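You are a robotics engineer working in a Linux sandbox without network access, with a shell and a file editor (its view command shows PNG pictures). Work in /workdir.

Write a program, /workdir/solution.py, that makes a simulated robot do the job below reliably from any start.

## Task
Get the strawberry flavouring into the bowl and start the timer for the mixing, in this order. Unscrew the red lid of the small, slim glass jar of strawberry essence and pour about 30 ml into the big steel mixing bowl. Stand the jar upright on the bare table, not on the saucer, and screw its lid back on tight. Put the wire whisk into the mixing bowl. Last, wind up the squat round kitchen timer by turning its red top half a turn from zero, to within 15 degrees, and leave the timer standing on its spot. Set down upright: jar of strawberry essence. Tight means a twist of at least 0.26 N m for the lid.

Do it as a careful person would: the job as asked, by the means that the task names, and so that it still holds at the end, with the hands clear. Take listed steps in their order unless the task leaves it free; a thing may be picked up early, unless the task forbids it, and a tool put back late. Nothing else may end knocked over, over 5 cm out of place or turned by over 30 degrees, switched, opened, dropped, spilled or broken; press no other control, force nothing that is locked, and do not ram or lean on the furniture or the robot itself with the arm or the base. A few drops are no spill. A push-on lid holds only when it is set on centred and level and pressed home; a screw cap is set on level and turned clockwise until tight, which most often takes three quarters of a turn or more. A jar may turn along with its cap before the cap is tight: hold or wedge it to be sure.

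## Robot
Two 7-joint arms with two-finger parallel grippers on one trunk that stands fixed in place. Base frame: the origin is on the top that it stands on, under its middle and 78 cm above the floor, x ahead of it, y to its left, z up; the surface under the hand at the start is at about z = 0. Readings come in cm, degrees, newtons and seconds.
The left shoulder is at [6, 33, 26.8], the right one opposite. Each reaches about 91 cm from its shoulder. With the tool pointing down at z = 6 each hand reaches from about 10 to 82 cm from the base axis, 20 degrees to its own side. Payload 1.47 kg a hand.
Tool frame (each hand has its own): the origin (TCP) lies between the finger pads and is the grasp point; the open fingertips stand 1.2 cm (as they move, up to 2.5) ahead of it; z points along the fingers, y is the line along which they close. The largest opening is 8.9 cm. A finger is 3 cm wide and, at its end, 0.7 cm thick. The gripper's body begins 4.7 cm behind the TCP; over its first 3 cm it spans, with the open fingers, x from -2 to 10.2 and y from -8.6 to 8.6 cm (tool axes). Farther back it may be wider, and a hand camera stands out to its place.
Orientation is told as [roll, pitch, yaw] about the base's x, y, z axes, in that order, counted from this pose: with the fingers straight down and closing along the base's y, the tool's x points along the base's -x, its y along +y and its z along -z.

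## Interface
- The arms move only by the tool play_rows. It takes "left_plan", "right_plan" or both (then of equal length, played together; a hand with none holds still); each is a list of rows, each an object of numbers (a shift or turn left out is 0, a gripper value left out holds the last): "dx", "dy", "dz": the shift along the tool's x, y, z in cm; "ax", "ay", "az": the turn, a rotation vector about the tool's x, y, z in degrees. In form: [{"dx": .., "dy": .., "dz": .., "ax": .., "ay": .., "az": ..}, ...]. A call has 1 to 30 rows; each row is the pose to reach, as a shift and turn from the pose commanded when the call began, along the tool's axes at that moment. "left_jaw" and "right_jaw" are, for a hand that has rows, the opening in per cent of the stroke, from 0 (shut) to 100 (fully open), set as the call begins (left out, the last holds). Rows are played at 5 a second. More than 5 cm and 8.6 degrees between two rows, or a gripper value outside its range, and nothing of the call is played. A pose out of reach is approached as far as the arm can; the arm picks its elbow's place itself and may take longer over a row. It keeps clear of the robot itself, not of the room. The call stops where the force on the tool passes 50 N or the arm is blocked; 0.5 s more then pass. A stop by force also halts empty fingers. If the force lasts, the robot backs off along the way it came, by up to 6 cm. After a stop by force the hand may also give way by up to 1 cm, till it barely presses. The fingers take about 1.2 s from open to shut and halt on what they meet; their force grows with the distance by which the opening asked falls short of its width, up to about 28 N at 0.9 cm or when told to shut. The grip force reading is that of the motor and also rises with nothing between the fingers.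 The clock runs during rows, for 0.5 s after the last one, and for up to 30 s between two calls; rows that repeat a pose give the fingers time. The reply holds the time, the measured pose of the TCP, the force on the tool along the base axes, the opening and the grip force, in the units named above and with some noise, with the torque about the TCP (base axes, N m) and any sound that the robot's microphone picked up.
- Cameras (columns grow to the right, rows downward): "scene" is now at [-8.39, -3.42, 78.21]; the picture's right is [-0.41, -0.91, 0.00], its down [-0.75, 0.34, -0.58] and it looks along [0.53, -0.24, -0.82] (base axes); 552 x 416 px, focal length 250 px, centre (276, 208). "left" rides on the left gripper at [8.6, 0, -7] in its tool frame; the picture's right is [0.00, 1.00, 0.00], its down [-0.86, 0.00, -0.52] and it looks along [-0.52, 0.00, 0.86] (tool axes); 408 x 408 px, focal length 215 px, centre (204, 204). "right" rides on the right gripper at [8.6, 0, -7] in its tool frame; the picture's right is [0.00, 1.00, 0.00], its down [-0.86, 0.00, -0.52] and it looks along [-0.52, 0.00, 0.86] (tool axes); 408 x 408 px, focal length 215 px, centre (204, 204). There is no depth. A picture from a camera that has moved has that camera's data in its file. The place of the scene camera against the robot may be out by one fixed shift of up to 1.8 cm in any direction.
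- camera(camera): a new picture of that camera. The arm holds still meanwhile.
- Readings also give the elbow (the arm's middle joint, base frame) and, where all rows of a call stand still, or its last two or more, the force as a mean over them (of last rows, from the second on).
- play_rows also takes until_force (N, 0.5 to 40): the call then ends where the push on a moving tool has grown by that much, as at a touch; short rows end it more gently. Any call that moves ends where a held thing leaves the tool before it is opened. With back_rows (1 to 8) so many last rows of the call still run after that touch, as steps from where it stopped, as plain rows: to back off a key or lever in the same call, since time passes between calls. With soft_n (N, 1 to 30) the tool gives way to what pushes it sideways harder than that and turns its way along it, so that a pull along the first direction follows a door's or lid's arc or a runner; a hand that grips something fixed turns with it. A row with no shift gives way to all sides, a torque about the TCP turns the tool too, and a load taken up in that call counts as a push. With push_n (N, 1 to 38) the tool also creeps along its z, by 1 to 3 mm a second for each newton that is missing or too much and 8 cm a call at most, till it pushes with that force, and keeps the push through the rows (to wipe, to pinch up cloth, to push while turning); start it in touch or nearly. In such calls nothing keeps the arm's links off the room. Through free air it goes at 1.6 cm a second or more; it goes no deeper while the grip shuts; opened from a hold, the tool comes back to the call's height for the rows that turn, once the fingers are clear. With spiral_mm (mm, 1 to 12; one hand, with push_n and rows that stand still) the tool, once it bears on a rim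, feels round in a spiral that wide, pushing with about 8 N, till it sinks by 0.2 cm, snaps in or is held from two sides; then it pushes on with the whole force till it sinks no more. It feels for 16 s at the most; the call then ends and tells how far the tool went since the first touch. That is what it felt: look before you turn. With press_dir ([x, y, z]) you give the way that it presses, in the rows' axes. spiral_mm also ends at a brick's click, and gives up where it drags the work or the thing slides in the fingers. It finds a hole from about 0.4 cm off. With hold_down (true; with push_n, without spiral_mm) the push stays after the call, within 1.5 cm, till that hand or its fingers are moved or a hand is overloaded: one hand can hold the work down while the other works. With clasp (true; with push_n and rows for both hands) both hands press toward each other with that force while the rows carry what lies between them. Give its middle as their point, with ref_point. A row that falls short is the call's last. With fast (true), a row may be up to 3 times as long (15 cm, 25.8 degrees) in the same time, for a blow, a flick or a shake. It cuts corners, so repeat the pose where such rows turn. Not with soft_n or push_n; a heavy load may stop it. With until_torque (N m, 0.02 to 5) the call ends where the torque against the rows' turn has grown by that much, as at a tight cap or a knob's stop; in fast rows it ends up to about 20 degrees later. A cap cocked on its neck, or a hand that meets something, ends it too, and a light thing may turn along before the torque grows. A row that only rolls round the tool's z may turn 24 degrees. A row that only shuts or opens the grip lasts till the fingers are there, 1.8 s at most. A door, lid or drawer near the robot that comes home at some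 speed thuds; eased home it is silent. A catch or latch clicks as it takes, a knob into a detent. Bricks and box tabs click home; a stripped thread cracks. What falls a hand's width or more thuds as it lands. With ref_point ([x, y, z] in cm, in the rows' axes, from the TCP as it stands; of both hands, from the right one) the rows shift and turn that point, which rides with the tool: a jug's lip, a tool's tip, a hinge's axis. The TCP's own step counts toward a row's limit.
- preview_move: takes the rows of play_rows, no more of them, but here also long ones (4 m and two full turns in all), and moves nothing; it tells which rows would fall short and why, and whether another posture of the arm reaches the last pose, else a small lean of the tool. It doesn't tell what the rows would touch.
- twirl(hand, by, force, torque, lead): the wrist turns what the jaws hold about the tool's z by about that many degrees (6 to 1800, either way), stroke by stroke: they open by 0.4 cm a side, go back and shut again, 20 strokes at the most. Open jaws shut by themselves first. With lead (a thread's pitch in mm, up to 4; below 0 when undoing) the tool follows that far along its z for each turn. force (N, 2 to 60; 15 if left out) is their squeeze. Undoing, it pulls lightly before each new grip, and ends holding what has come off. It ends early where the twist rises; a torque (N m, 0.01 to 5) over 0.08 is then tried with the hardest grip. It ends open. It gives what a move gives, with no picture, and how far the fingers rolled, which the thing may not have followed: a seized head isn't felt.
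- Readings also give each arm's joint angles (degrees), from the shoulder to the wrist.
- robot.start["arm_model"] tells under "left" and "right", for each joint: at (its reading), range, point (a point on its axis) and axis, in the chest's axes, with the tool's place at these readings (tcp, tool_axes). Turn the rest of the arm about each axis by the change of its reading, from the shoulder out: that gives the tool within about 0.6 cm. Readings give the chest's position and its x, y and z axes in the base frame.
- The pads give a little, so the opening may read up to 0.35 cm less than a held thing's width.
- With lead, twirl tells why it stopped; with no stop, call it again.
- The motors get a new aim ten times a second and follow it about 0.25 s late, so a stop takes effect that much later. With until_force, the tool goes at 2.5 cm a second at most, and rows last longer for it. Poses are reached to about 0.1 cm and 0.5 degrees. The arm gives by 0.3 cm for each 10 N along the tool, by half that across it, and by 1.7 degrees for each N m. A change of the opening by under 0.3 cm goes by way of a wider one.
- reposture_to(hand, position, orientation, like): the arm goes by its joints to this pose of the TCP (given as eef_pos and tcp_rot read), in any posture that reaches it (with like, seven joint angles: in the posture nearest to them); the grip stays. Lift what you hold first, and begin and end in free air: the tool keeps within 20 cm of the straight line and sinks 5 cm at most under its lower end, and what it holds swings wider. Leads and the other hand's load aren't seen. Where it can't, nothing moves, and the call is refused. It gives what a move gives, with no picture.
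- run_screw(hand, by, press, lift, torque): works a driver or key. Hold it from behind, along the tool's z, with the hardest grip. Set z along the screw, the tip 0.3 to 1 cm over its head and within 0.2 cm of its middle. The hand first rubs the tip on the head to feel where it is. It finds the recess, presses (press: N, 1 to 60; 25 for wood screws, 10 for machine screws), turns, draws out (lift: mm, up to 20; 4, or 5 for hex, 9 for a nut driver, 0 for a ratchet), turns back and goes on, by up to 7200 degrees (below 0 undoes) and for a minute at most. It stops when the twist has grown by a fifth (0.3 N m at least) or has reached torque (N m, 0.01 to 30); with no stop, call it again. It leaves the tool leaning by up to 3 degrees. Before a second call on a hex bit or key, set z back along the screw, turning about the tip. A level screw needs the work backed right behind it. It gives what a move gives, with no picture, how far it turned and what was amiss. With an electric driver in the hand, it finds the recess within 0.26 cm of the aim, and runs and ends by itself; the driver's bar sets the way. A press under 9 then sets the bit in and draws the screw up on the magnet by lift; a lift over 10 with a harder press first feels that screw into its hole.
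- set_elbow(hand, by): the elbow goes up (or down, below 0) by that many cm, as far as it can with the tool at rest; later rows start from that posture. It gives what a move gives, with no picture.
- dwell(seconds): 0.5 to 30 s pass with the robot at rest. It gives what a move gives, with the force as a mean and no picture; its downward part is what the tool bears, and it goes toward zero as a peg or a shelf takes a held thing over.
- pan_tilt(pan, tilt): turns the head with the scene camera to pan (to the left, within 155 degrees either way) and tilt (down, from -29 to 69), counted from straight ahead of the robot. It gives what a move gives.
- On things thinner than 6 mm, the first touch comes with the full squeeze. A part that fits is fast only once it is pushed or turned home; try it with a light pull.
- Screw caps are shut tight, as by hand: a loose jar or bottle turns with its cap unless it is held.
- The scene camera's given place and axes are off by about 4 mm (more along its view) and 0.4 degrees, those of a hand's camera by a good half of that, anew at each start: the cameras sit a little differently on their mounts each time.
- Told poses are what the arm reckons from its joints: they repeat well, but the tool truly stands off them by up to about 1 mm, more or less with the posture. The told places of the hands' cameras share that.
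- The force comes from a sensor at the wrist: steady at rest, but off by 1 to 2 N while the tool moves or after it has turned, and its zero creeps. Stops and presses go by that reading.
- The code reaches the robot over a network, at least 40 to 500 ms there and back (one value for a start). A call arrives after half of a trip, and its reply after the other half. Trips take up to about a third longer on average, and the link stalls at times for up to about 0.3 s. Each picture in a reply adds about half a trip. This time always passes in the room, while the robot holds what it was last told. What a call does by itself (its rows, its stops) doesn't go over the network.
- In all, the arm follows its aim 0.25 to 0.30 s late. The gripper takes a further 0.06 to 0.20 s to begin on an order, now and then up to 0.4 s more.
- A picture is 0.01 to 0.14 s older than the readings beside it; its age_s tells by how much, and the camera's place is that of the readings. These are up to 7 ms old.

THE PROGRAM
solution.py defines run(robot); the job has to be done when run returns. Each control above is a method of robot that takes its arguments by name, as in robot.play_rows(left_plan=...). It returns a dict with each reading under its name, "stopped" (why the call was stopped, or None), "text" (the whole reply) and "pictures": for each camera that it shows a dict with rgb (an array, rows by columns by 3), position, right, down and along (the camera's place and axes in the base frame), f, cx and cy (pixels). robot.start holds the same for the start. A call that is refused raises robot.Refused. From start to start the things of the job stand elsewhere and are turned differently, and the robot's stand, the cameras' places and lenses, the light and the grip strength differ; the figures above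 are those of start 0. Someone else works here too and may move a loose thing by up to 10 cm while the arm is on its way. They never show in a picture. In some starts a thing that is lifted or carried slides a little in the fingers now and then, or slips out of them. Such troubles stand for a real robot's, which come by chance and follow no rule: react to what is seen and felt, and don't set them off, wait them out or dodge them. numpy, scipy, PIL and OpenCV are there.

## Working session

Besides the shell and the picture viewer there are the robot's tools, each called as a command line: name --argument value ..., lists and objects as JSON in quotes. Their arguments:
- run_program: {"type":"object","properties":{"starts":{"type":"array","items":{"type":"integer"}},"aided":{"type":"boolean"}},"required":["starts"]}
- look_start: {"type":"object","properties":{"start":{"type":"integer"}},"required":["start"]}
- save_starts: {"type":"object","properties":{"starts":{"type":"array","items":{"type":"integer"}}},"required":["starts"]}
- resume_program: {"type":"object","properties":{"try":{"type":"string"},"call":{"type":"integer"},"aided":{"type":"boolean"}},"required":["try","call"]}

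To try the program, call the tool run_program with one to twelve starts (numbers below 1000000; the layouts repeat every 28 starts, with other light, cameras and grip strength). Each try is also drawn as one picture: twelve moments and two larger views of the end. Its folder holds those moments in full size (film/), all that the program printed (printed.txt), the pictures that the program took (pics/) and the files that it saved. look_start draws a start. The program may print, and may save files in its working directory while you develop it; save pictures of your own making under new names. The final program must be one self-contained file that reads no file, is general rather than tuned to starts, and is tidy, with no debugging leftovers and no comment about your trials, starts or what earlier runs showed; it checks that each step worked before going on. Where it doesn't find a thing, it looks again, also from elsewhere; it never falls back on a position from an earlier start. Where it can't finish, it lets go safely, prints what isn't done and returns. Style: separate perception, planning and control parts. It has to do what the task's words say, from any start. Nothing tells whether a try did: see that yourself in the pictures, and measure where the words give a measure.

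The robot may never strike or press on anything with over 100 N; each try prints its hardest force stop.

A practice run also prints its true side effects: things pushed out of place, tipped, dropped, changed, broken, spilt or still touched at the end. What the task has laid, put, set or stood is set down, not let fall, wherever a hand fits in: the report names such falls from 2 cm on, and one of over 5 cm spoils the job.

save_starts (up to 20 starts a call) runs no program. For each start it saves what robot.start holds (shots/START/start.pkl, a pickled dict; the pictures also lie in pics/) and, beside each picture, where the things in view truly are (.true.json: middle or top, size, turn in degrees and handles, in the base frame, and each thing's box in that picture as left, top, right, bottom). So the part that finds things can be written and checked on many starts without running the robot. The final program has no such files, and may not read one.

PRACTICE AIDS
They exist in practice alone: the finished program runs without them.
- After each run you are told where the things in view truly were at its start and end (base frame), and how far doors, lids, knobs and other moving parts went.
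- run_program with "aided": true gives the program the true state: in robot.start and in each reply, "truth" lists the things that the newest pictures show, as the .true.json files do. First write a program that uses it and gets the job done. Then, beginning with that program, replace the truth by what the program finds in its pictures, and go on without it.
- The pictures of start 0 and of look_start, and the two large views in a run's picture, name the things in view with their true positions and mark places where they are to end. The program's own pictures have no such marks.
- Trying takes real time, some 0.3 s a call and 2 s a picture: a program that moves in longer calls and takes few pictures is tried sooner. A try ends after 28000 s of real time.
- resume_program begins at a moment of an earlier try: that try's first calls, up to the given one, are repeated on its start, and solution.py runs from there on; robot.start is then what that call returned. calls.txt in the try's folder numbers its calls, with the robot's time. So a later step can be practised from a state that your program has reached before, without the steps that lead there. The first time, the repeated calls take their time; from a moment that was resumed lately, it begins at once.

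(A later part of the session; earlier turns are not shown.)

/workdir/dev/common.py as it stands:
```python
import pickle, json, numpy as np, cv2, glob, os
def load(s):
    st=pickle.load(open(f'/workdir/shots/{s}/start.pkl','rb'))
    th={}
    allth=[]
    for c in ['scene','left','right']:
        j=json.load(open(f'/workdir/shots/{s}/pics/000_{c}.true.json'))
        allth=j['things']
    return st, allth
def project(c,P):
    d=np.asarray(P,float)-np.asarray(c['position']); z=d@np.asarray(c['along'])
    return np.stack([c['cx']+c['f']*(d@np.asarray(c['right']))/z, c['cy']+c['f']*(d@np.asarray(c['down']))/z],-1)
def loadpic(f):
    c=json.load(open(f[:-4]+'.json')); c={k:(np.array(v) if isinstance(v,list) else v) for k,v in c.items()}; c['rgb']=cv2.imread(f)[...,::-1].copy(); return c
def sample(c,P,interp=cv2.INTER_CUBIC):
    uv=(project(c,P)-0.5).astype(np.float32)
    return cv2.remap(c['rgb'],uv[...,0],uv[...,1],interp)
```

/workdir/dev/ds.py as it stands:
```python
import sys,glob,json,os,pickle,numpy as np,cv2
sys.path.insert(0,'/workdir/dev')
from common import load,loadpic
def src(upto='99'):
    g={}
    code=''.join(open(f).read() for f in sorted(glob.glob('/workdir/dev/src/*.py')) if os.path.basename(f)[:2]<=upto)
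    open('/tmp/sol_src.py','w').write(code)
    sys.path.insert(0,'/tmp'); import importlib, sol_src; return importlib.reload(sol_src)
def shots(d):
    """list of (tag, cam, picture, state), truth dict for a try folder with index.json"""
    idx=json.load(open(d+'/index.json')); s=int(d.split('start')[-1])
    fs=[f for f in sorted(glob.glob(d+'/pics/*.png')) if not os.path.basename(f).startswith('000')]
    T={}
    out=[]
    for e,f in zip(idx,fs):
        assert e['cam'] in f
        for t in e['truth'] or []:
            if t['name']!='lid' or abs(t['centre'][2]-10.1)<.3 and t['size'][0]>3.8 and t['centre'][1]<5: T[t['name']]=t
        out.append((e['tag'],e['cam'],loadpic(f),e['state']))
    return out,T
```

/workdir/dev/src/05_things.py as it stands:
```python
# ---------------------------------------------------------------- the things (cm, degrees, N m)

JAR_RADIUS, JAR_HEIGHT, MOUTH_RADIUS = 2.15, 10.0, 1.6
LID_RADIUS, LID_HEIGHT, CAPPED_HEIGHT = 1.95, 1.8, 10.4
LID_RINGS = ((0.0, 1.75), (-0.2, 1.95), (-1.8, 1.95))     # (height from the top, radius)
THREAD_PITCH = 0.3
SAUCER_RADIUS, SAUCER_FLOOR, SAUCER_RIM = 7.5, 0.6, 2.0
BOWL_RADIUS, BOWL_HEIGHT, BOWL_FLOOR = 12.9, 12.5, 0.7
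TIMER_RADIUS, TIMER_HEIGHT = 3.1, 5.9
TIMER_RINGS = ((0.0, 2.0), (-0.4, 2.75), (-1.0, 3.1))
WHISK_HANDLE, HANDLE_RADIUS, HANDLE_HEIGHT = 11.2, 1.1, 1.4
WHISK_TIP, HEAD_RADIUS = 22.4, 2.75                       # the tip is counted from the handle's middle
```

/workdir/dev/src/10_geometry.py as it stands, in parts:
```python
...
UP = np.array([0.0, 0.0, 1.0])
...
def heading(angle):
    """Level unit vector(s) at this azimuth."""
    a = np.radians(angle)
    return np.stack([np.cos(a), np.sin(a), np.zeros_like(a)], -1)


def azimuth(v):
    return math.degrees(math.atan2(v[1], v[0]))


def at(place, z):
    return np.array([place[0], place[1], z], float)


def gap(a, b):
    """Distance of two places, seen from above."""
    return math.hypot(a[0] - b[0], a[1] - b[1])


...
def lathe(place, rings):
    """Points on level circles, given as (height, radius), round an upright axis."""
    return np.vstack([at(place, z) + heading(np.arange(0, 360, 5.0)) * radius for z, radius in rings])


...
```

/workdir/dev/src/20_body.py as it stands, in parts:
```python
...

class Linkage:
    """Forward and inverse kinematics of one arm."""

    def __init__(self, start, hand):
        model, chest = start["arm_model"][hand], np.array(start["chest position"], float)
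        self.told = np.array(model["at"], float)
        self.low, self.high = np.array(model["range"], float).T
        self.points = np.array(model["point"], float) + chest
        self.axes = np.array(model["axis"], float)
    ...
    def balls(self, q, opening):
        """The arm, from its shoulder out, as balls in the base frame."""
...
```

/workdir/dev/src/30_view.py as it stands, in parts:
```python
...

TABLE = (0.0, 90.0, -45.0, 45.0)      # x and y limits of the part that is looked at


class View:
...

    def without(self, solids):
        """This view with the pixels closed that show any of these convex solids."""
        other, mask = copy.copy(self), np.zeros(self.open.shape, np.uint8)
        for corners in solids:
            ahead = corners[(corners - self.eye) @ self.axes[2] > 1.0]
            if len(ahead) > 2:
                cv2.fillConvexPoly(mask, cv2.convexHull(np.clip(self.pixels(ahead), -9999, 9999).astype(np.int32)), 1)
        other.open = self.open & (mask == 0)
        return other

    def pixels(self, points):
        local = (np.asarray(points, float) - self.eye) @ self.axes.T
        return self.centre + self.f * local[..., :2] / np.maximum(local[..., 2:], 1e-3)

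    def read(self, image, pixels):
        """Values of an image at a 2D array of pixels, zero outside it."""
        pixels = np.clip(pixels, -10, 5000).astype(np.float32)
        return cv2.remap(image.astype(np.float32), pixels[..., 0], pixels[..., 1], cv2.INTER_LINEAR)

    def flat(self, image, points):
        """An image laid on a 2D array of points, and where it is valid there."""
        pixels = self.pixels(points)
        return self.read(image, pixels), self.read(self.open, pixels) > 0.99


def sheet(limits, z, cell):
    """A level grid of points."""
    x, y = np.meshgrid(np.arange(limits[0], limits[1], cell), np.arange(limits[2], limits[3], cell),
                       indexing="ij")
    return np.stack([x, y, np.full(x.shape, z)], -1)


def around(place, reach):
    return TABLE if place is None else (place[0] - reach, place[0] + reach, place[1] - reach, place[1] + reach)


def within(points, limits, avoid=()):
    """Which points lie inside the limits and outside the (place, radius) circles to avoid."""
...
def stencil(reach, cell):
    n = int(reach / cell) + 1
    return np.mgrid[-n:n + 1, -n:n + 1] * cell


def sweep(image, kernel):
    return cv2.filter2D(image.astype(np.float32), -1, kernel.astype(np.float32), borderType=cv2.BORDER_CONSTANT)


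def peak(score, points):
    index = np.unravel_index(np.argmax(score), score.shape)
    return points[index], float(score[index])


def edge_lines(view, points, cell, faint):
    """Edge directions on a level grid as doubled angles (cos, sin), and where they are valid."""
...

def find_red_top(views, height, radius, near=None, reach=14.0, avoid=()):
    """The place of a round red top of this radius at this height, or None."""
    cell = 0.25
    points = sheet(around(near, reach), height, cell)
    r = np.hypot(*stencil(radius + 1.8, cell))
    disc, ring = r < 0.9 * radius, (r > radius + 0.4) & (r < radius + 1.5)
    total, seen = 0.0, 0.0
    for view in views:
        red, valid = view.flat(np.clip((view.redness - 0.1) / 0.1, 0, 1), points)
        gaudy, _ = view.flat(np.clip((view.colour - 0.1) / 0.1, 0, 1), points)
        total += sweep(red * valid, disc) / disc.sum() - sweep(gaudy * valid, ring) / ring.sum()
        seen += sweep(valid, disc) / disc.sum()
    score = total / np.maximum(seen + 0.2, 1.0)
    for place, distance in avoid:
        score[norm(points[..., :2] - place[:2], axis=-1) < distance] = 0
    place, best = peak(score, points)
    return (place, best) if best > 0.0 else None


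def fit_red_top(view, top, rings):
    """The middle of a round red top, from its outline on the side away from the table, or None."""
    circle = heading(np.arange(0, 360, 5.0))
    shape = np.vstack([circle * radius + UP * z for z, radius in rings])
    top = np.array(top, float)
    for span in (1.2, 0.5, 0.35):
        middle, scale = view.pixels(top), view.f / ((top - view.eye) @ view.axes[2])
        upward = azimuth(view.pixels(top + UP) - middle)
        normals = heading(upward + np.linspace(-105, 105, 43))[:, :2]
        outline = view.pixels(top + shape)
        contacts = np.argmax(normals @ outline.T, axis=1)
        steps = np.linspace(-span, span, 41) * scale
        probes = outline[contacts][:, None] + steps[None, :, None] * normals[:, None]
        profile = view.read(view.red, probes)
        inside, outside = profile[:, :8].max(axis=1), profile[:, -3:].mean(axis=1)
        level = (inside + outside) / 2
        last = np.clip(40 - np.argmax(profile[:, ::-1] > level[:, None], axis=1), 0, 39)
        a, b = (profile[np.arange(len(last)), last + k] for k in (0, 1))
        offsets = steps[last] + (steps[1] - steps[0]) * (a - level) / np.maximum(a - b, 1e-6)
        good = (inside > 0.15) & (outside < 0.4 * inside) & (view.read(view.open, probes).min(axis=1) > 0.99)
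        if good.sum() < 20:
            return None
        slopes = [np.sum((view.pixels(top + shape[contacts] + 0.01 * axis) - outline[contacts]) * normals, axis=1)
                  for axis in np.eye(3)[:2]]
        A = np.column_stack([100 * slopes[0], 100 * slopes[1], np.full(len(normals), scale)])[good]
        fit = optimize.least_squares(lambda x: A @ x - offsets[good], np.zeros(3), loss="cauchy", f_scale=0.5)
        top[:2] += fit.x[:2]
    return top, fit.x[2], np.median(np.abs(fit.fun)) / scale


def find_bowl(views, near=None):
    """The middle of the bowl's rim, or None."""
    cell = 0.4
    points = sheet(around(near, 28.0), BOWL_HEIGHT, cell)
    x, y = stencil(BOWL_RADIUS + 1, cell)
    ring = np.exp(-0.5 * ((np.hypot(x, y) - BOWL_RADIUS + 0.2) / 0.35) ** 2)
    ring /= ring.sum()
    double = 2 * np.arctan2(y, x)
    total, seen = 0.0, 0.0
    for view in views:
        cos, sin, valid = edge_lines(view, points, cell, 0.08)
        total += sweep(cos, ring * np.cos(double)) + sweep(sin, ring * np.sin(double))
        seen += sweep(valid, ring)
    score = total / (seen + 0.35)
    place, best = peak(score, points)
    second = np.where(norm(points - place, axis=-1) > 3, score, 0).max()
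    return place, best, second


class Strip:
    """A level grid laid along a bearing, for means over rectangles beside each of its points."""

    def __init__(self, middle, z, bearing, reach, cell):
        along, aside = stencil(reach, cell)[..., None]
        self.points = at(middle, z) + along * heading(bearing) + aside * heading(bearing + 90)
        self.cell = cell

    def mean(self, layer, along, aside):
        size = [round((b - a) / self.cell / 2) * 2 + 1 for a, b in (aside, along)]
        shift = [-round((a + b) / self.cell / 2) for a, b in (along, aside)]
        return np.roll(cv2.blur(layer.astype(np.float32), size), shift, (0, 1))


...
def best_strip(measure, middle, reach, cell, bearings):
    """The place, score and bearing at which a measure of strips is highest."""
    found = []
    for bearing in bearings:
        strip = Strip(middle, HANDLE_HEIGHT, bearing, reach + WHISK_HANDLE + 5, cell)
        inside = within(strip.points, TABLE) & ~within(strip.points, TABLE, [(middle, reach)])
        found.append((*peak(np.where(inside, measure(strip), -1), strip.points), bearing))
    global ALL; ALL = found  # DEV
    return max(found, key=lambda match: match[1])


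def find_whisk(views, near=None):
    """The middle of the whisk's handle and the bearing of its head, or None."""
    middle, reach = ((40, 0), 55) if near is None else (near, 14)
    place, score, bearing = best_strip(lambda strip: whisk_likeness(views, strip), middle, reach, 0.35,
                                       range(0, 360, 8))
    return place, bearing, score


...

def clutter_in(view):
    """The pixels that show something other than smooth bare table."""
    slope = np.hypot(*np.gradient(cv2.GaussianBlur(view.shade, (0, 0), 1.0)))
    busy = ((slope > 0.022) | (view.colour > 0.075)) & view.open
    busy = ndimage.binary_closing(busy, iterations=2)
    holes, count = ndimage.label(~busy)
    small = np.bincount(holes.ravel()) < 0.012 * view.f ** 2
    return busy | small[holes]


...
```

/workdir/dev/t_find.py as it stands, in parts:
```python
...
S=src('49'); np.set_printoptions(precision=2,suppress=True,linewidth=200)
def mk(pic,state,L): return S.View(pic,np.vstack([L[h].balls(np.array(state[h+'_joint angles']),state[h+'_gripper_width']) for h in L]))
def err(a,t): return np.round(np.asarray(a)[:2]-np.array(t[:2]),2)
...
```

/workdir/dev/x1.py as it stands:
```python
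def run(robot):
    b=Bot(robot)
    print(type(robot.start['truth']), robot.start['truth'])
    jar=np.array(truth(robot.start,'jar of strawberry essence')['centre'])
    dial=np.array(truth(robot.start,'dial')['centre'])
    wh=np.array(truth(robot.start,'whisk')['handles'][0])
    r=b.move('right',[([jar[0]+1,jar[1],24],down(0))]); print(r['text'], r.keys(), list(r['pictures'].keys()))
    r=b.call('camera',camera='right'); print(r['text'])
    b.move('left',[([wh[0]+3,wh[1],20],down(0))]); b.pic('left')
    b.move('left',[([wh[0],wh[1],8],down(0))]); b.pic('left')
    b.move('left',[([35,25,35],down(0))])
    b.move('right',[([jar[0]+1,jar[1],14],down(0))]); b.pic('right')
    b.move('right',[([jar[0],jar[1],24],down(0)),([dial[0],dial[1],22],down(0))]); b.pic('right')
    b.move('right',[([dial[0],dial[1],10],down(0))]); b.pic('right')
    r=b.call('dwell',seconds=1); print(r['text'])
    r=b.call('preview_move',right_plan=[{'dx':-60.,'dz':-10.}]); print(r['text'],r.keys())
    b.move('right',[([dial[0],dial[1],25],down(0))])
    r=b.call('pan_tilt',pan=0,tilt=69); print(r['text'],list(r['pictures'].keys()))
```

View /tmp/m.png

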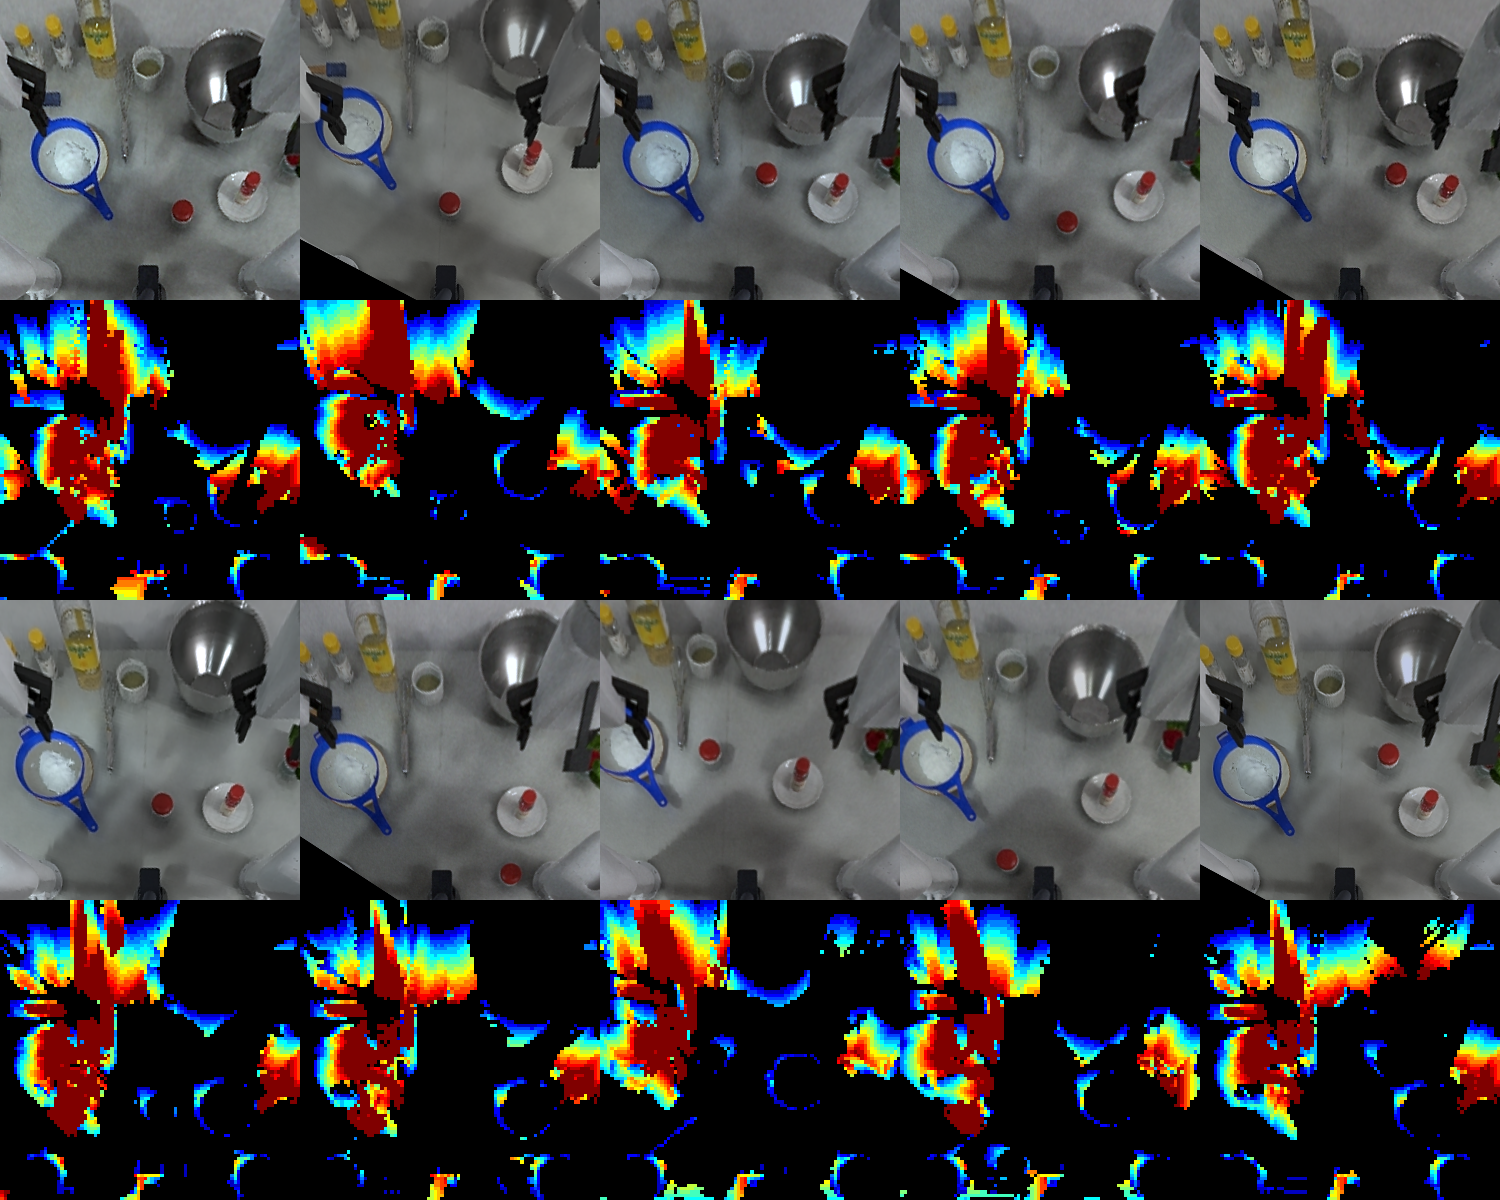

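```bash
cd /workdir; grep -l preview dev/*.py runs/*/calls.txt; grep -h -A3 -i "preview" runs/*/log.txt runs/*/printed.txt 2>/dev/null | cut -c1-400 | head -20; echo; cut -c1-170 runs/009_start0/log.txt | grep -v "^   lid" | sed -n 1,200p | grep -E "pulled|seated|screw|STOP|tight|TEXT|set |back" | cut -c1-190
```

```text
dev/x1.py
dev/x2.py
runs/003_start2/calls.txt
runs/004_start0/calls.txt

  STOP 7 play_rows stopped in row 6 (right hand): the force on the tool changed by as much as was asked; the commanded pose now l
set 7 t 15.5 right [26.99, -9.02, 11.32] [-0.1, 0.1, 49.8] F [0.2, 0.0, -2.0] M [0.01, 0.03, -0.01] w 3.93 27.8 q [92.2, -25.4, -45.1, 155.5, -25.2, 46.0, -161.7]
  STOP 17 play_rows stopped in row 4 (right hand): the force on the tool changed by as much as was asked; the commanded pose now l
pulled 50 17 t 35.1 right [26.96, -9.05, 11.4] [0.0, -0.1, 65.1] F [-0.1, 0.3, -1.1] M [-0.01, 0.04, -0.01] w 3.87 28.1 q [101.8, -31.0, -54.9, 154.9, -33.8, 49.3, -170.4
  STOP 24 play_rows stopped in row 5 (right hand): the force on the tool changed by as much as was asked; the commanded pose now l
pulled 100 24 t 45.4 right [27.02, -8.96, 11.51] [0.0, 0.0, 65.0] F [-0.4, -0.6, -0.7] M [-0.04, -0.03, -0.02] w 3.87 28.1 q [104.0, -32.3, -56.9, 154.4, -35.5, 50.6, -16
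  STOP 31 play_rows stopped in row 5 (right hand): the force on the tool changed by as much as was asked; the commanded pose now l
pulled 150 31 t 55.5 right [26.97, -9.08, 11.56] [0.1, -0.1, 65.2] F [0.0, 0.1, -1.3] M [0.01, 0.01, -0.03] w 3.87 27.9 q [103.6, -32.8, -56.8, 154.6, -35.6, 50.7, -169.2
  STOP 38 play_rows stopped in row 5 (right hand): the force on the tool changed by as much as was asked; the commanded pose now l
pulled 200 38 t 65.8 right [27.0, -9.07, 11.66] [0.0, 0.1, 64.9] F [0.0, -0.4, -1.2] M [-0.01, -0.05, -0.01] w 3.87 28.0 q [103.6, -32.7, -56.4, 154.4, -35.4, 51.0, -168.
  STOP 45 play_rows stopped in row 5 (right hand): the force on the tool changed by as much as was asked; the commanded pose now l
pulled 250 45 t 75.8 right [26.94, -9.04, 11.65] [-0.2, 0.2, 65.1] F [0.1, -0.6, -1.4] M [-0.04, -0.11, -0.03] w 3.93 27.7 q [103.5, -32.4, -56.1, 154.4, -35.2, 51.0, -16
pulled 300 52 t 86.9 right [27.01, -8.99, 12.12] [0.1, -0.1, 65.1] F [0.2, 0.0, -0.1] M [-0.01, 0.04, 0.0] w 3.93 27.5 q [102.4, -32.8, -55.0, 154.2, -34.4, 51.4, -169.8]
back 82 t 153.8 left [27.4, -8.53, 5.58] [0.1, 77.9, 50.2] F [-0.1, -0.3, -1.8] M [-0.01, 0.01, -0.02] w 4.29 28.1 q [55.3, 39.4, -23.3, 123.1, 88.0, 93.3, -160.9]
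  STOP 86 play_rows stopped in row 7 (right hand): the force on the tool changed by as much as was asked; the commanded pose now l
seated 86 t 159.0 right [27.06, -8.94, 12.61] [0.1, -0.1, 15.0] F [-0.1, 0.2, 0.8] M [-0.05, -0.01, -0.01] w 3.93 27.3 q [88.4, -26.3, -40.7, 154.7, -22.8, 48.0, -128.5]
screw 10 88 t 160.1 right [27.12, -9.01, 12.52] [0.0, -0.1, 4.8] F [0.7, -1.4, 3.2] M [-0.03, -0.02, 0.02] w 3.93 27.0 q [86.2, -25.4, -38.6, 154.9, -21.4, 47.4, -119.6]
screw 60 93 t 167.8 right [27.08, -9.02, 12.35] [0.0, 0.1, 15.0] F [0.2, -3.0, 4.1] M [-0.07, -0.01, 0.05] w 3.93 28.2 q [88.7, -25.9, -41.2, 154.9, -22.9, 47.6, -128.6]
screw 110 98 t 175.8 right [27.1, -9.05, 12.26] [0.1, 0.3, 15.3] F [-2.2, -1.9, 3.4] M [-0.03, 0.07, 0.04] w 3.93 27.1 q [89.6, -26.1, -42.4, 154.8, -23.2, 47.7, -128.9]
screw 160 103 t 183.4 right [27.07, -9.05, 12.18] [-0.2, 0.0, 14.8] F [-1.3, -1.9, 4.6] M [0.03, 0.14, 0.04] w 3.93 27.7 q [90.0, -26.2, -42.5, 155.0, -24.1, 47.6, -127.5
screw 210 108 t 191.7 right [27.04, -9.02, 12.07] [0.1, 0.0, 15.2] F [-0.1, -3.0, 4.2] M [-0.04, 0.01, 0.03] w 3.93 27.0 q [90.7, -26.4, -43.4, 155.1, -24.5, 47.3, -127.6
screw 260 113 t 199.1 right [27.02, -8.97, 11.9] [0.1, 0.0, 15.2] F [0.3, -3.6, 4.5] M [-0.15, 0.02, 0.17] w 3.87 28.3 q [91.4, -26.3, -44.1, 155.2, -24.9, 47.1, -127.3]
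  STOP 118 play_rows stopped in row 3 (right hand): the torque grew by the amount asked; the commanded pose is now the measured one
screw 271 118 t 206.2 right [26.98, -8.95, 11.75] [-0.1, -0.3, 53.4] F [0.0, -0.1, 0.1] M [-0.06, -0.12, -0.19] w 3.87 27.1 q [99.6, -30.2, -52.3, 154.9, -32.0, 49.1, -15
tight 207.9 [-0.04, 0.23, -0.38] [-0.05, -0.12, -0.23]
  STOP 135 play_rows stopped in row 6 (right hand): the force on the tool changed by as much as was asked; the commanded pose now l
```

```bash
cd /workdir; python - <<'E'
import sys; sys.path.insert(0,'dev')
from common import *
st,th=load(0)
for t in th: print({k:v for k,v in t.items() if k not in('box',)})
import os; print(os.listdir('runs/009_start0'))
E
grep -n -i "timer\|dial" dev/x[1-6].py | cut -c1-220 | head -12
```

```text
{'name': 'jar of strawberry essence', 'centre': [30.0, -24.1, 5.6], 'size': [4.3, 4.3, 10.0], 'yaw': -90.0, 'tilt': 0, 'foot_top_z': [0.6, 10.6]}
{'name': 'steel mixing bowl', 'centre': [54.0, -16.1, 6.3], 'size': [26.0, 25.6, 12.5], 'yaw': -90.0, 'tilt': 0, 'foot_top_z': [0.0, 12.5]}
{'name': 'work table', 'top': [32.0, 25.0, 0.0], 'size': [146.0, 86.0], 'yaw': -90.0}
{'name': 'whisk', 'centre': [55.0, 11.1, 2.7], 'size': [28.9, 5.6, 5.3], 'yaw': 0.0, 'tilt': 0, 'foot_top_z': [0.0, 5.3], 'handles': [[47.0, 10.9, 1.4]]}
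{'name': 'dial', 'centre': [13.1, -4.0, 4.8], 'moves': 'turns', 'axis': [0.0, 0.0, -1.0], 'pivot': [13.1, -4.0, 3.9], 'now': 0.0, 'shut_open': [0.0, 355.0]}
{'name': 'lid', 'centre': [30.0, -24.1, 10.1], 'size': [3.9, 3.9, 1.8], 'yaw': -90.0, 'tilt': 0, 'foot_top_z': [9.2, 11.0]}
{'name': 'lid', 'centre': [70.5, 16.9, 26.8], 'size': [3.7, 3.7, 1.8], 'yaw': -90.0, 'tilt': 0, 'foot_top_z': [25.9, 27.7]}
{'name': 'rose', 'centre': [39.8, -36.2, 4.0], 'size': [5.3, 5.2, 6.8], 'yaw': -90.0, 'tilt': 2, 'foot_top_z': [0.5, 7.5]}
{'name': 'leafy cutting', 'centre': [39.9, -39.3, 4.3], 'size': [10.0, 18.6, 7.6], 'yaw': -90.0, 'tilt': 1, 'foot_top_z': [0.4, 8.2]}
{'name': 'sieve', 'centre': [36.6, 24.5, 2.7], 'size': [35.8, 19.7, 4.5], 'yaw': -146.0, 'tilt': 0, 'foot_top_z': [0.4, 5.0], 'handles': [[25.9, 17.1, 4.6]]}
{'name': 'saucer', 'centre': [30.0, -24.1, 1.0], 'size': [15.0, 14.8, 2.0], 'yaw': -90.0, 'tilt': 0, 'foot_top_z': [0.0, 2.0]}
{'name': 'glass plate', 'centre': [41.2, 26.3, 1.1], 'size': [20.8, 20.8, 2.1], 'yaw': -90.0, 'tilt': 0, 'foot_top_z': [0.0, 2.1]}
['log.txt', 'film', 'calls.txt', 'solution.py', 'printed.txt', 'pics', 'film.png']
dev/x1.py:5:    dial=np.array(truth(robot.start,'dial')['centre'])
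dev/x1.py:13:    b.move('right',[([jar[0],jar[1],24],down(0)),([dial[0],dial[1],22],down(0))]); b.pic('right')
dev/x1.py:14:    b.move('right',[([dial[0],dial[1],10],down(0))]); b.pic('right')
dev/x1.py:17:    b.move('right',[([dial[0],dial[1],25],down(0))])
dev/x6.py:6:    dial=np.array(truth(robot.start,'dial')['centre'])
dev/x6.py:23:    b.move('right',[([jar[0],jar[1],22],None),([dial[0],dial[1],22],None),([dial[0],dial[1],14],None)]); b.pic('right')
dev/x6.py:24:    dial=np.array(truth(b.last,'dial')['centre'])
dev/x6.py:25:    b.move('right',[([dial[0],dial[1],6.0],None)],hold=2,step=2)
dev/x6.py:26:    b.jaw('right',0); b.show('right','dial grip')
dev/x6.py:27:    push={29:0,41:8,24:15,35:25}[int(dial[0])]
dev/x6.py:31:        log(truth(b.last,'dial'),truth(b.last,'kitchen timer'))
dev/x6.py:32:    b.jaw('right',100); b.pic('right'); log(b.last['time'],truth(b.last,'dial'),truth(b.last,'kitchen timer'))
```

```bash
cd /workdir; grep -h preview dev/x1.py dev/x2.py | cut -c1-260; grep -h -i -B1 -A4 "row" runs/003_start2/printed.txt runs/004_start0/printed.txt runs/004_start0/log.txt 2>/dev/null | cut -c1-420 | head -24; sed -n 23,33p dev/x6.py; for s in 2 5; do grep -A8 "dial grip" runs/008_start$s/log.txt | cut -c1-230; done
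```

```text
    r=b.call('preview_move',right_plan=[{'dx':-60.,'dz':-10.}]); print(r['text'],r.keys())
            r=b.call('preview_move',right_plan=rows); print(p,psi,r['text'][:260])
head pan, tilt: [-31.2, 60.0]
right hand would fall short: row 1 (row 1: the arm is stretched; short by 17.2 cm and 0.0 degrees; no clear posture reaches the last pose from here) dict_keys(['stopped', 'text', 'right hand would fall short', 'truth', 'pictures'])
time: 22.1
left_eef_pos: [35.0, 25.02, 35.0]
left_tcp_rot: [-0.1, 0.0, 0.1]
left_wrist_force: [0.1, 0.1, -0.1]
--
  STOP 3 play_rows stopped in row 15 (right hand): the force on the tool changed by as much as was asked; the commanded pose now lies on the row's line, as far along as the tool got
touch 100 3 t 8.6 right [30.0, -4.96, 1.24] [0.0, 0.0, 0.0] F [-0.1, 0.1, 0.3] M [-0.04, -0.03, 0.0] w 8.88 0.2 q [74.8, 9.5, -23.6, 149.8, 10.4, 21.7, -138.1]
  STOP 6 play_rows stopped in row 9 (right hand): the force on the tool changed by as much as was asked; the commanded pose now lies on the row's line, as far along as the tool got
touch 70 6 t 13.4 right [29.98, -4.92, 2.07] [0.1, 0.0, 0.0] F [0.0, 0.0, 0.8] M [-0.04, 0.0, 0.01] w 6.21 0.6 q [74.7, 7.7, -23.9, 149.9, 8.0, 23.2, -136.3]
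  STOP 9 play_rows stopped in row 8 (right hand): the force on the tool changed by as much as was asked; the commanded pose now lies on the row's line, as far along as the tool got
touch 50 9 t 19.4 right [29.92, -5.02, 2.39] [-0.2, 0.0, -0.1] F [-0.5, -0.9, 1.9] M [0.03, -0.01, -0.01] w 4.41 0.1 q [74.3, 6.9, -23.7, 150.0, 6.5, 24.0, -135.2]
  STOP 12 play_rows stopped in row 7 (right hand): the force on the tool changed by as much as was asked; the commanded pose now lies on the row's line, as far along as the tool got
touch 44 12 t 23.6 right [30.04, -5.03, 2.46] [0.2, -0.1, 0.0] F [-0.2, 0.0, 0.7] M [-0.01, -0.02, -0.01] w 3.87 0.3 q [73.6, 6.7, -23.2, 150.2, 6.6, 23.6, -135.4]
  STOP 15 play_rows stopped in row 7 (right hand): the force on the tool changed by as much as was asked; the commanded pose now lies on the row's line, as far along as the tool got
touch 25 15 t 27.8 right [30.0, -4.95, 2.53] [-0.3, 0.0, -0.1] F [-0.1, -0.2, 0.6] M [-0.02, -0.01, 0.0] w 2.19 0.0 q [73.2, 6.7, -22.8, 149.7, 6.0, 24.4, -134.8]
  STOP 18 play_rows stopped in row 7 (right hand): the force on the tool changed by as much as was asked; the commanded pose now lies on the row's line, as far along as the tool got
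touch 0 18 t 32.1 right [30.05, -5.04, 2.46] [0.3, 0.3, 0.0] F [-0.2, -0.3, 0.6] M [-0.01, 0.0, 0.0] w 0.0 22.4 q [72.3, 6.7, -22.0, 150.0, 7.3, 23.8, -136.2]
[  90.7   12.9  -61.   137.2   91.    90.9 -143.5] 0.00042799420098624626
time: 41.5
left_eef_pos: [27.97, -8.03, 22.0]
--
pitch 0 28 t 46.3 left [28.13, -7.96, 21.95] [127.1, 89.6, -172.5] F [2.4, 3.2, -2.1] M [-0.28, 0.15, -0.08] w 4.23 0.0 q [78.8, 20.3, -51.7, 137.0, 97.6, 104.2, -148.8]
    b.move('right',[([jar[0],jar[1],22],None),([dial[0],dial[1],22],None),([dial[0],dial[1],14],None)]); b.pic('right')
    dial=np.array(truth(b.last,'dial')['centre'])
    b.move('right',[([dial[0],dial[1],6.0],None)],hold=2,step=2)
    b.jaw('right',0); b.show('right','dial grip')
    push={29:0,41:8,24:15,35:25}[int(dial[0])]
    for k in range(3):
        kw={'push_n':push} if push else {}
        b.call('play_rows',right_plan=[{}]*3+[{'az':a} for a in np.linspace(6,60,10)]+[{'az':60.}],**kw); b.show('right','turn'); b.pic('right')
        log(truth(b.last,'dial'),truth(b.last,'kitchen timer'))
    b.jaw('right',100); b.pic('right'); log(b.last['time'],truth(b.last,'dial'),truth(b.last,'kitchen timer'))
    p,Q=b.pose('right'); b.move('right',[(p+[0,0,8],Q)]); b.call('dwell',seconds=15); b.pic('right'); log(b.last['time'],truth(b.last,'dial'),truth(b.last,'kitchen timer'))
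dial grip 21 t 42.0 right [29.11, -8.02, 6.0] [0.0, 0.0, 0.2] F [-0.2, 0.3, 0.1] M [-0.06, -0.02, 0.0] w 6.16 26.8 q [84.2, -6.5, -38.2, 155.1, -8.1, 30.3, -127.0]
turn 22 t 45.5 right [29.16, -8.01, 6.0] [0.0, 0.0, -59.7] F [-0.4, -0.4, 0.2] M [0.13, -0.13, -0.07] w 6.16 27.2 q [76.8, -5.9, -30.6, 155.0, -6.0, 30.3, -68.7]
{'name': 'dial', 'centre': [29.2, -8.0, 4.8], 'moves': 'turns', 'axis': [0.0, 0.0, -1.0], 'pivot': [29.2, -8.0, 3.9], 'now': 21.5, 'shut_open': [0.0, 355.0]} {'name': 'kitchen timer', 'centre': [29.2, -8.0, 1.7], 'size': [6.2, 6.2
turn 24 t 49.2 right [29.12, -8.05, 6.0] [0.0, -0.1, -119.7] F [0.2, -1.1, 0.0] M [0.26, -0.2, -0.11] w 6.16 27.6 q [70.0, -5.7, -23.6, 155.1, -4.5, 30.2, -9.9]
{'name': 'dial', 'centre': [29.1, -8.0, 4.8], 'moves': 'turns', 'axis': [0.0, 0.0, -1.0], 'pivot': [29.1, -8.0, 3.9], 'now': 41.7, 'shut_open': [0.0, 355.0]} {'name': 'kitchen timer', 'centre': [29.1, -8.0, 1.7], 'size': [6.2, 6.2
turn 26 t 52.9 right [29.16, -8.06, 6.0] [0.0, 0.0, -179.9] F [1.0, -1.7, 0.2] M [0.32, -0.19, -0.12] w 6.16 27.3 q [69.3, -5.6, -22.9, 155.1, -4.3, 30.2, 50.2]
{'name': 'dial', 'centre': [29.2, -8.0, 4.8], 'moves': 'turns', 'axis': [0.0, 0.0, -1.0], 'pivot': [29.2, -8.0, 3.9], 'now': 60.6, 'shut_open': [0.0, 355.0]} {'name': 'kitchen timer', 'centre': [29.2, -8.0, 1.7], 'size': [6.2, 6.2
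54.4 {'name': 'dial', 'centre': [29.2, -8.0, 4.8], 'moves': 'turns', 'axis': [0.0, 0.0, -1.0], 'pivot': [29.2, -8.0, 3.9], 'now': 60.5, 'shut_open': [0.0, 355.0]} {'name': 'kitchen timer', 'centre': [29.2, -8.0, 1.7], 'size': [6.2
71.7 {'name': 'dial', 'centre': [29.2, -8.0, 4.8], 'moves': 'turns', 'axis': [0.0, 0.0, -1.0], 'pivot': [29.2, -8.0, 3.9], 'now': 58.7, 'shut_open': [0.0, 355.0]} {'name': 'kitchen timer', 'centre': [29.2, -8.0, 1.7], 'size': [6.2
dial grip 21 t 49.8 right [40.93, -8.61, 5.94] [0.1, -0.1, -0.2] F [-0.1, 0.2, 0.5] M [-0.04, 0.02, 0.01] w 6.12 27.6 q [89.3, 15.1, -53.3, 137.2, 21.2, 35.4, -160.4]
turn 22 t 53.6 right [41.03, -8.5, 5.93] [0.1, 0.0, -60.1] F [-1.7, -0.6, 8.2] M [0.04, 0.13, 0.0] w 6.12 27.8 q [96.7, 19.1, -60.7, 136.4, 28.0, 37.3, -105.4]
{'name': 'dial', 'centre': [41.1, -8.6, 4.8], 'moves': 'turns', 'axis': [0.0, 0.0, -1.0], 'pivot': [41.1, -8.6, 3.9], 'now': 59.7, 'shut_open': [0.0, 355.0]} {'name': 'kitchen timer', 'centre': [41.1, -8.6, 1.7], 'size': [6.2, 6.2
turn 24 t 58.1 right [41.11, -8.51, 5.95] [0.2, 0.0, -120.3] F [-0.4, -1.4, 9.6] M [0.04, 0.27, -0.01] w 6.12 27.4 q [104.1, 25.8, -68.4, 135.2, 37.8, 41.1, -52.1]
{'name': 'dial', 'centre': [41.1, -8.6, 4.8], 'moves': 'turns', 'axis': [0.0, 0.0, -1.0], 'pivot': [41.1, -8.6, 3.9], 'now': 119.6, 'shut_open': [0.0, 355.0]} {'name': 'kitchen timer', 'centre': [41.1, -8.6, 1.7], 'size': [6.2, 6.
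turn 26 t 62.6 right [41.11, -8.55, 5.95] [0.1, 0.2, 179.7] F [1.3, -0.1, 7.1] M [0.04, 0.26, -0.01] w 6.12 27.3 q [109.4, 34.7, -74.7, 134.1, 48.3, 47.0, 0.7]
{'name': 'dial', 'centre': [41.0, -8.5, 4.8], 'moves': 'turns', 'axis': [0.0, 0.0, -1.0], 'pivot': [41.0, -8.5, 3.9], 'now': 179.6, 'shut_open': [0.0, 355.0]} {'name': 'kitchen timer', 'centre': [41.0, -8.5, 1.7], 'size': [6.2, 6.
65.5 {'name': 'dial', 'centre': [41.0, -8.5, 4.8], 'moves': 'turns', 'axis': [0.0, 0.0, -1.0], 'pivot': [41.0, -8.5, 3.9], 'now': 179.3, 'shut_open': [0.0, 355.0]} {'name': 'kitchen timer', 'centre': [41.0, -8.5, 1.7], 'size': [6.
83.9 {'name': 'dial', 'centre': [41.0, -8.5, 4.8], 'moves': 'turns', 'axis': [0.0, 0.0, -1.0], 'pivot': [41.0, -8.5, 3.9], 'now': 177.5, 'shut_open': [0.0, 355.0]} {'name': 'kitchen timer', 'centre': [41.0, -8.5, 1.7], 'size': [6.
```

```bash
cd /workdir; python - <<'E'
s=open('dev/src/30_view.py').read()
# masks from posts
i=s.index('    def without(self'); j=s.index('    def pixels(self')
s=s[:i]+'''    def without(self, posts):
        """This view with the pixels closed that show any of these posts."""
        other, mask = copy.copy(self), np.zeros(self.open.shape, np.uint8)
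        for x, y, radius, height in posts:
            corners = lathe((x, y), ((0, radius + 0.5), (height + 0.3, radius + 0.5)))
            ahead = corners[(corners - self.eye) @ self.axes[2] > 1.0]
            if len(ahead) > 2:
                cv2.fillConvexPoly(mask, cv2.convexHull(np.clip(self.pixels(ahead), -9999, 9999).astype(np.int32)), 1)
        other.open = self.open & (mask == 0)
        return other

'''+s[j:]
i=s.index('def find_red_top'); j=s.index('def fit_red_top')
s=s[:i]+'''def find_red_top(views, height, radius, near=None):
    """The middle of a round red top of this radius at this height, or None."""
    cell = 0.25
    points = sheet(around(near), height, cell)
    r = np.hypot(*stencil(radius + 1.8, cell))
    disc, ring = r < 0.9 * radius, (r > radius + 0.4) & (r < radius + 1.5)
    total, seen = 0.0, 0.0
    for view in views:
        red, valid = view.flat(np.clip((view.redness - 0.1) / 0.1, 0, 1), points)
        gaudy, _ = view.flat(np.clip((view.colour - 0.1) / 0.1, 0, 1), points)
        total += sweep(red * valid, disc) / disc.sum() - sweep(gaudy * valid, ring) / ring.sum()
        seen += sweep(valid, disc) / disc.sum()
    place, score = peak(total / np.maximum(seen + 0.2, 1.0), points)
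    note("red top", height, place, score)  # DEV
    return place if score > 0.4 else None


'''+s[j:]
s=s.replace('''    return top, fit.x[2], np.median(np.abs(fit.fun)) / scale
''','''    note("fit top", top, fit.x[2], np.median(np.abs(fit.fun)) / scale, good.sum())  # DEV
    return top if abs(fit.x[2]) < 0.35 and np.median(np.abs(fit.fun)) < 0.05 * scale else None
''')
i=s.index('def find_bowl'); j=s.index('class Strip')
s=s[:i]+'''def find_rim(views, height, radius, near=None):
    """The middle of a level round rim, or None."""
    cell = 0.4
    points = sheet(around(near, REACH + radius + 1), height, cell)
    x, y = stencil(radius + 1, cell)
    ring = np.exp(-0.5 * ((np.hypot(x, y) - radius + 0.2) / 0.35) ** 2)
    ring /= ring.sum()
    double = 2 * np.arctan2(y, x)
    total, seen = 0.0, 0.0
    for view in views:
        cos, sin, valid = edge_lines(view, points, cell, 0.08)
        total += sweep(cos, ring * np.cos(double)) + sweep(sin, ring * np.sin(double))
        seen += sweep(valid, ring)
    scores = total / (seen + 0.35) * within(points, around(near))
    place, score = peak(scores, points)
    note("rim", radius, place, score, np.where(norm(points - place, axis=-1) > 3, scores, 0).max())  # DEV
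    return place if score > 0.3 else None


'''+s[j:]
s=s.replace('''def around(place, reach):
''','''def around(place, reach=REACH):
''')
s=s.replace('''      # x and y limits of the part that is looked at
''','''      # x and y limits of the part that is looked at
REACH = 13.0                          # how far from its last place a thing is looked for
''')
s=s.replace('''((40, 0), 55) if near is None else (near, 14)''','''((40, 0), 55) if near is None else (near, REACH)''')
s=s.replace('''    return place, bearing, score
''','''    note("whisk", place, bearing, score)  # DEV
    return (place, bearing) if score > 0.9 else None
''')
s=s.replace('''    global ALL; ALL = found  # DEV
''','')
i=s.index('def clutter_in')
s=s[:i]+'''def find_clutter(views):
    """Posts that cover whatever else lies on the table: places that no view shows smooth and colourless."""
    masks = []
    for view in views:
        slope = np.hypot(*np.gradient(cv2.GaussianBlur(view.shade, (0, 0), 1.0)))
        masks.append(ndimage.binary_closing(((slope > 0.025) | (view.colour > 0.075)) & view.open, iterations=2))
    ground = sheet(TABLE, 0.0, 1.0)
    solid = np.zeros(ground.shape[:2], bool)
    for z in np.arange(1.5, CLUTTER_HEIGHT):
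        sights = [view.flat(mask, ground + z * UP) for view, mask in zip(views, masks)]
        busy = sum(valid & (share > 0.3) for share, valid in sights)
        solid |= (busy >= 3) & (busy == sum(valid for _, valid in sights))
    solid = ndimage.binary_opening(ndimage.binary_fill_holes(solid), np.ones((2, 2)))
    return np.array([post(place, 1.2, CLUTTER_HEIGHT) for place in ground[::2, ::2][solid[::2, ::2]]]).reshape(-1, 4)

'''
open('dev/src/30_view.py','w').write(s)
s=open('dev/src/05_things.py').read()
s=s.rstrip('\n')+'''
WHISK_PITCH = 4.5                                         # lying on the table, its head is the higher end
CLUTTER_HEIGHT = 6.0

'''
open('dev/src/05_things.py','w').write(s)
s=open('dev/src/20_body.py').read()
s=s.replace('''class Linkage:''','''def post(place, radius, height):
    """An upright cylinder that stands on the table."""
    return [place[0], place[1], radius, height]


def post_gap(balls, posts):
    aside = norm(balls[:, None, :2] - posts[:, :2], axis=-1) - posts[:, 2]
    above = balls[:, None, 2] - posts[:, 3]
    outside = np.hypot(np.maximum(aside, 0), np.maximum(above, 0)) + np.minimum(np.maximum(aside, above), 0)
    return (outside - balls[:, 3:]).min(initial=99.0)


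class Linkage:''')
open('dev/src/20_body.py','w').write(s)
E
cat > dev/src/01_dev.py <<'E'
LOG = []  # DEV
def note(*a):  # DEV
    with np.printoptions(precision=2, suppress=True, linewidth=250):  # DEV
        line = ' '.join('%.2f' % x if isinstance(x, float) else str(x) for x in a)  # DEV
    LOG.append(line)  # DEV
    if LOGFILE: print('  .', line, file=LOGFILE[0], flush=True)  # DEV
LOGFILE = []  # DEV
E
cat > dev/src/40_table.py <<'E'

def whisk_balls(middle, axis):
    along = np.linspace(-WHISK_HANDLE / 2, WHISK_TIP - HEAD_RADIUS, 18)
    radius = np.interp(along, [WHISK_HANDLE / 2, WHISK_TIP - 6], [HANDLE_RADIUS, HEAD_RADIUS])
    return np.column_stack([middle + along[:, None] * axis, radius])


class Table:
    """Where the things were last seen: the middles of their tops and rims, and the whisk's line."""

    def __init__(self):
        self.timer = self.jar = self.saucer = self.bowl = self.whisk = None
        self.clutter = np.zeros((0, 4))

    def missing(self):
        return [name for name in ("timer", "jar", "saucer", "bowl", "whisk") if getattr(self, name) is None]

    def posts(self, *but):
        """The known things as posts, all but the named ones."""
        sizes = {"timer": (TIMER_RADIUS, TIMER_HEIGHT), "jar": (JAR_RADIUS, CAPPED_HEIGHT + SAUCER_FLOOR),
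                 "saucer": (SAUCER_RADIUS, SAUCER_RIM), "bowl": (BOWL_RADIUS, BOWL_HEIGHT)}
        posts = [post(getattr(self, name), *size) for name, size in sizes.items()
                 if name not in but and getattr(self, name) is not None]
        if "whisk" not in but and self.whisk is not None:
            posts += [post(ball, ball[3], ball[2] + ball[3]) for ball in whisk_balls(*self.whisk)]
        return np.array(posts).reshape(-1, 4)

    def obstacles(self, *but):
        return np.vstack([self.posts(*but), self.clutter])

    def lay_whisk(self, middle, bearing):
        self.whisk = middle, tilted(bearing, -WHISK_PITCH)

    def stand_jar(self, place):
        on_saucer = self.saucer is not None and gap(place, self.saucer) < SAUCER_RADIUS - JAR_RADIUS
        self.jar = at(place, CAPPED_HEIGHT + SAUCER_FLOOR * on_saucer)

    def spot(self, name, views, anywhere=False):
        """Looks for a thing in the views, near its last place or anywhere, and tells whether it was seen."""
        last = self.whisk[0] if name == "whisk" and self.whisk else getattr(self, name)
        near = self.jar if name == "saucer" and last is None else None if anywhere else last
        hidden = {"jar": ("jar", "saucer", "bowl", "whisk"), "timer": ("timer", "saucer", "bowl", "whisk")}
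        views = [view.without(self.posts(*hidden.get(name, (name,)))) for view in views]
        if name == "whisk":
            found = find_whisk(views, near)
        elif name == "timer":
            found = find_red_top(views, TIMER_HEIGHT - 0.6, TIMER_RADIUS - 0.1, near)
        elif name == "jar":
            found = find_red_top(views, CAPPED_HEIGHT + SAUCER_FLOOR if last is None else last[2], LID_RADIUS, near)
        else:
            found = find_rim(views, *((BOWL_HEIGHT, BOWL_RADIUS) if name == "bowl" else (SAUCER_RIM, SAUCER_RADIUS)),
                             near)
        if found is None:
            return False
        if name == "whisk":
            self.lay_whisk(*found)
        elif name == "jar":
            self.stand_jar(found)
        else:
            setattr(self, name, at(found, TIMER_HEIGHT) if name == "timer" else found)
        return True

E
python - <<'E'
s=open('/workdir/dev/src/10_geometry.py').read()
s=s.replace('''def azimuth(''','''def tilted(bearing, dip):
    """The unit vector along a bearing that dips below the level."""
    return heading(bearing) * math.cos(math.radians(dip)) - UP * math.sin(math.radians(dip))


def azimuth(''')
open('/workdir/dev/src/10_geometry.py','w').write(s)
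E
cat > dev/t_tab.py <<'E'
from t_find import *
rows=[]
for d in sorted(glob.glob('/workdir/runs/011_*')):
    sh,T=shots(d); V={(t,c):mk(p,s,L) for t,c,p,s in sh}; t0=time.time(); S.LOG.clear()
    sv=[V[k] for k in V if k[0] in 'AB']; tb=S.Table()
    for n in tb.missing(): tb.spot(n,sv,True)
    tb.clutter=S.find_clutter([v.without(tb.posts()) for v in sv])
    print(d[-2:],tb.missing(),err(tb.saucer,T['saucer']['centre']) if tb.saucer is not None else '',' | '.join(l.split(']')[-1] for l in S.LOG),len(tb.clutter),round(time.time()-t0))
    P=S.sheet(S.TABLE,1.4,0.3)[::-1,::-1]; v=sv[2]
    im=np.clip(v.read(v.rgb,v.pixels(P))*120,0,255).astype(np.uint8)[...,::-1].copy()
    for ps,c in ((tb.clutter,(0,255,255)),(tb.posts(),(0,255,0))):
        for x,y,r,h in ps: cv2.circle(im,(int((45-y)/.3),int((90-x)/.3)),int(r/.3),c,1)
    rows.append(im)
cv2.imwrite('/tmp/m.png',np.vstack([np.hstack(rows[:5]),np.hstack(rows[5:])]))
E
rm -f /tmp/m.png; python dev/t_tab.py; ls /tmp/m.png
```

```text
40 [] [ 0.1  -0.15]  0.94 |  0.75 |  0.56 0.28994995 |  0.58 0.24293984 |  0 1.46 223 9
41 ['whisk'] [0.25 0.35]  0.93 |  0.64 |  0.60 0.30393475 |  0.55 0.25101984 |  0 0.78 147 7
42 [] [0.1 1.7]  0.90 |  0.70 |  0.52 0.22190797 |  0.58 0.24927796 |  8 1.50 172 7
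43 [] [0.75 1.1 ]  0.84 |  0.54 |  0.48 0.2951119 |  0.48 0.22469807 |  8 1.48 156 7
44 [] [ 0.1  -0.05]  0.84 |  0.65 |  0.50 0.25094077 |  0.53 0.22674161 |  8 1.46 153 7
45 [] [0.2 0.1]  0.95 |  0.73 |  0.63 0.34851354 |  0.58 0.24922357 |  0 1.46 195 7
47 [] [-0.2  -0.05]  0.82 |  0.64 |  0.56 0.35570192 |  0.52 0.20600009 |  0 1.50 156 7
48 ['whisk'] [-0.15 -0.  ]  0.86 |  0.53 |  0.58 0.2664443 |  0.49 0.24215952 |  0 0.88 149 7
51 [] [0.1 0.6]  0.90 |  0.57 |  0.56 0.30838546 |  0.58 0.2679632 |  0 1.50 166 7
52 [] [0.   0.35]  0.87 |  0.71 |  0.61 0.33951378 |  0.53 0.23256485 |  0 1.50 172 7
/tmp/m.png
```

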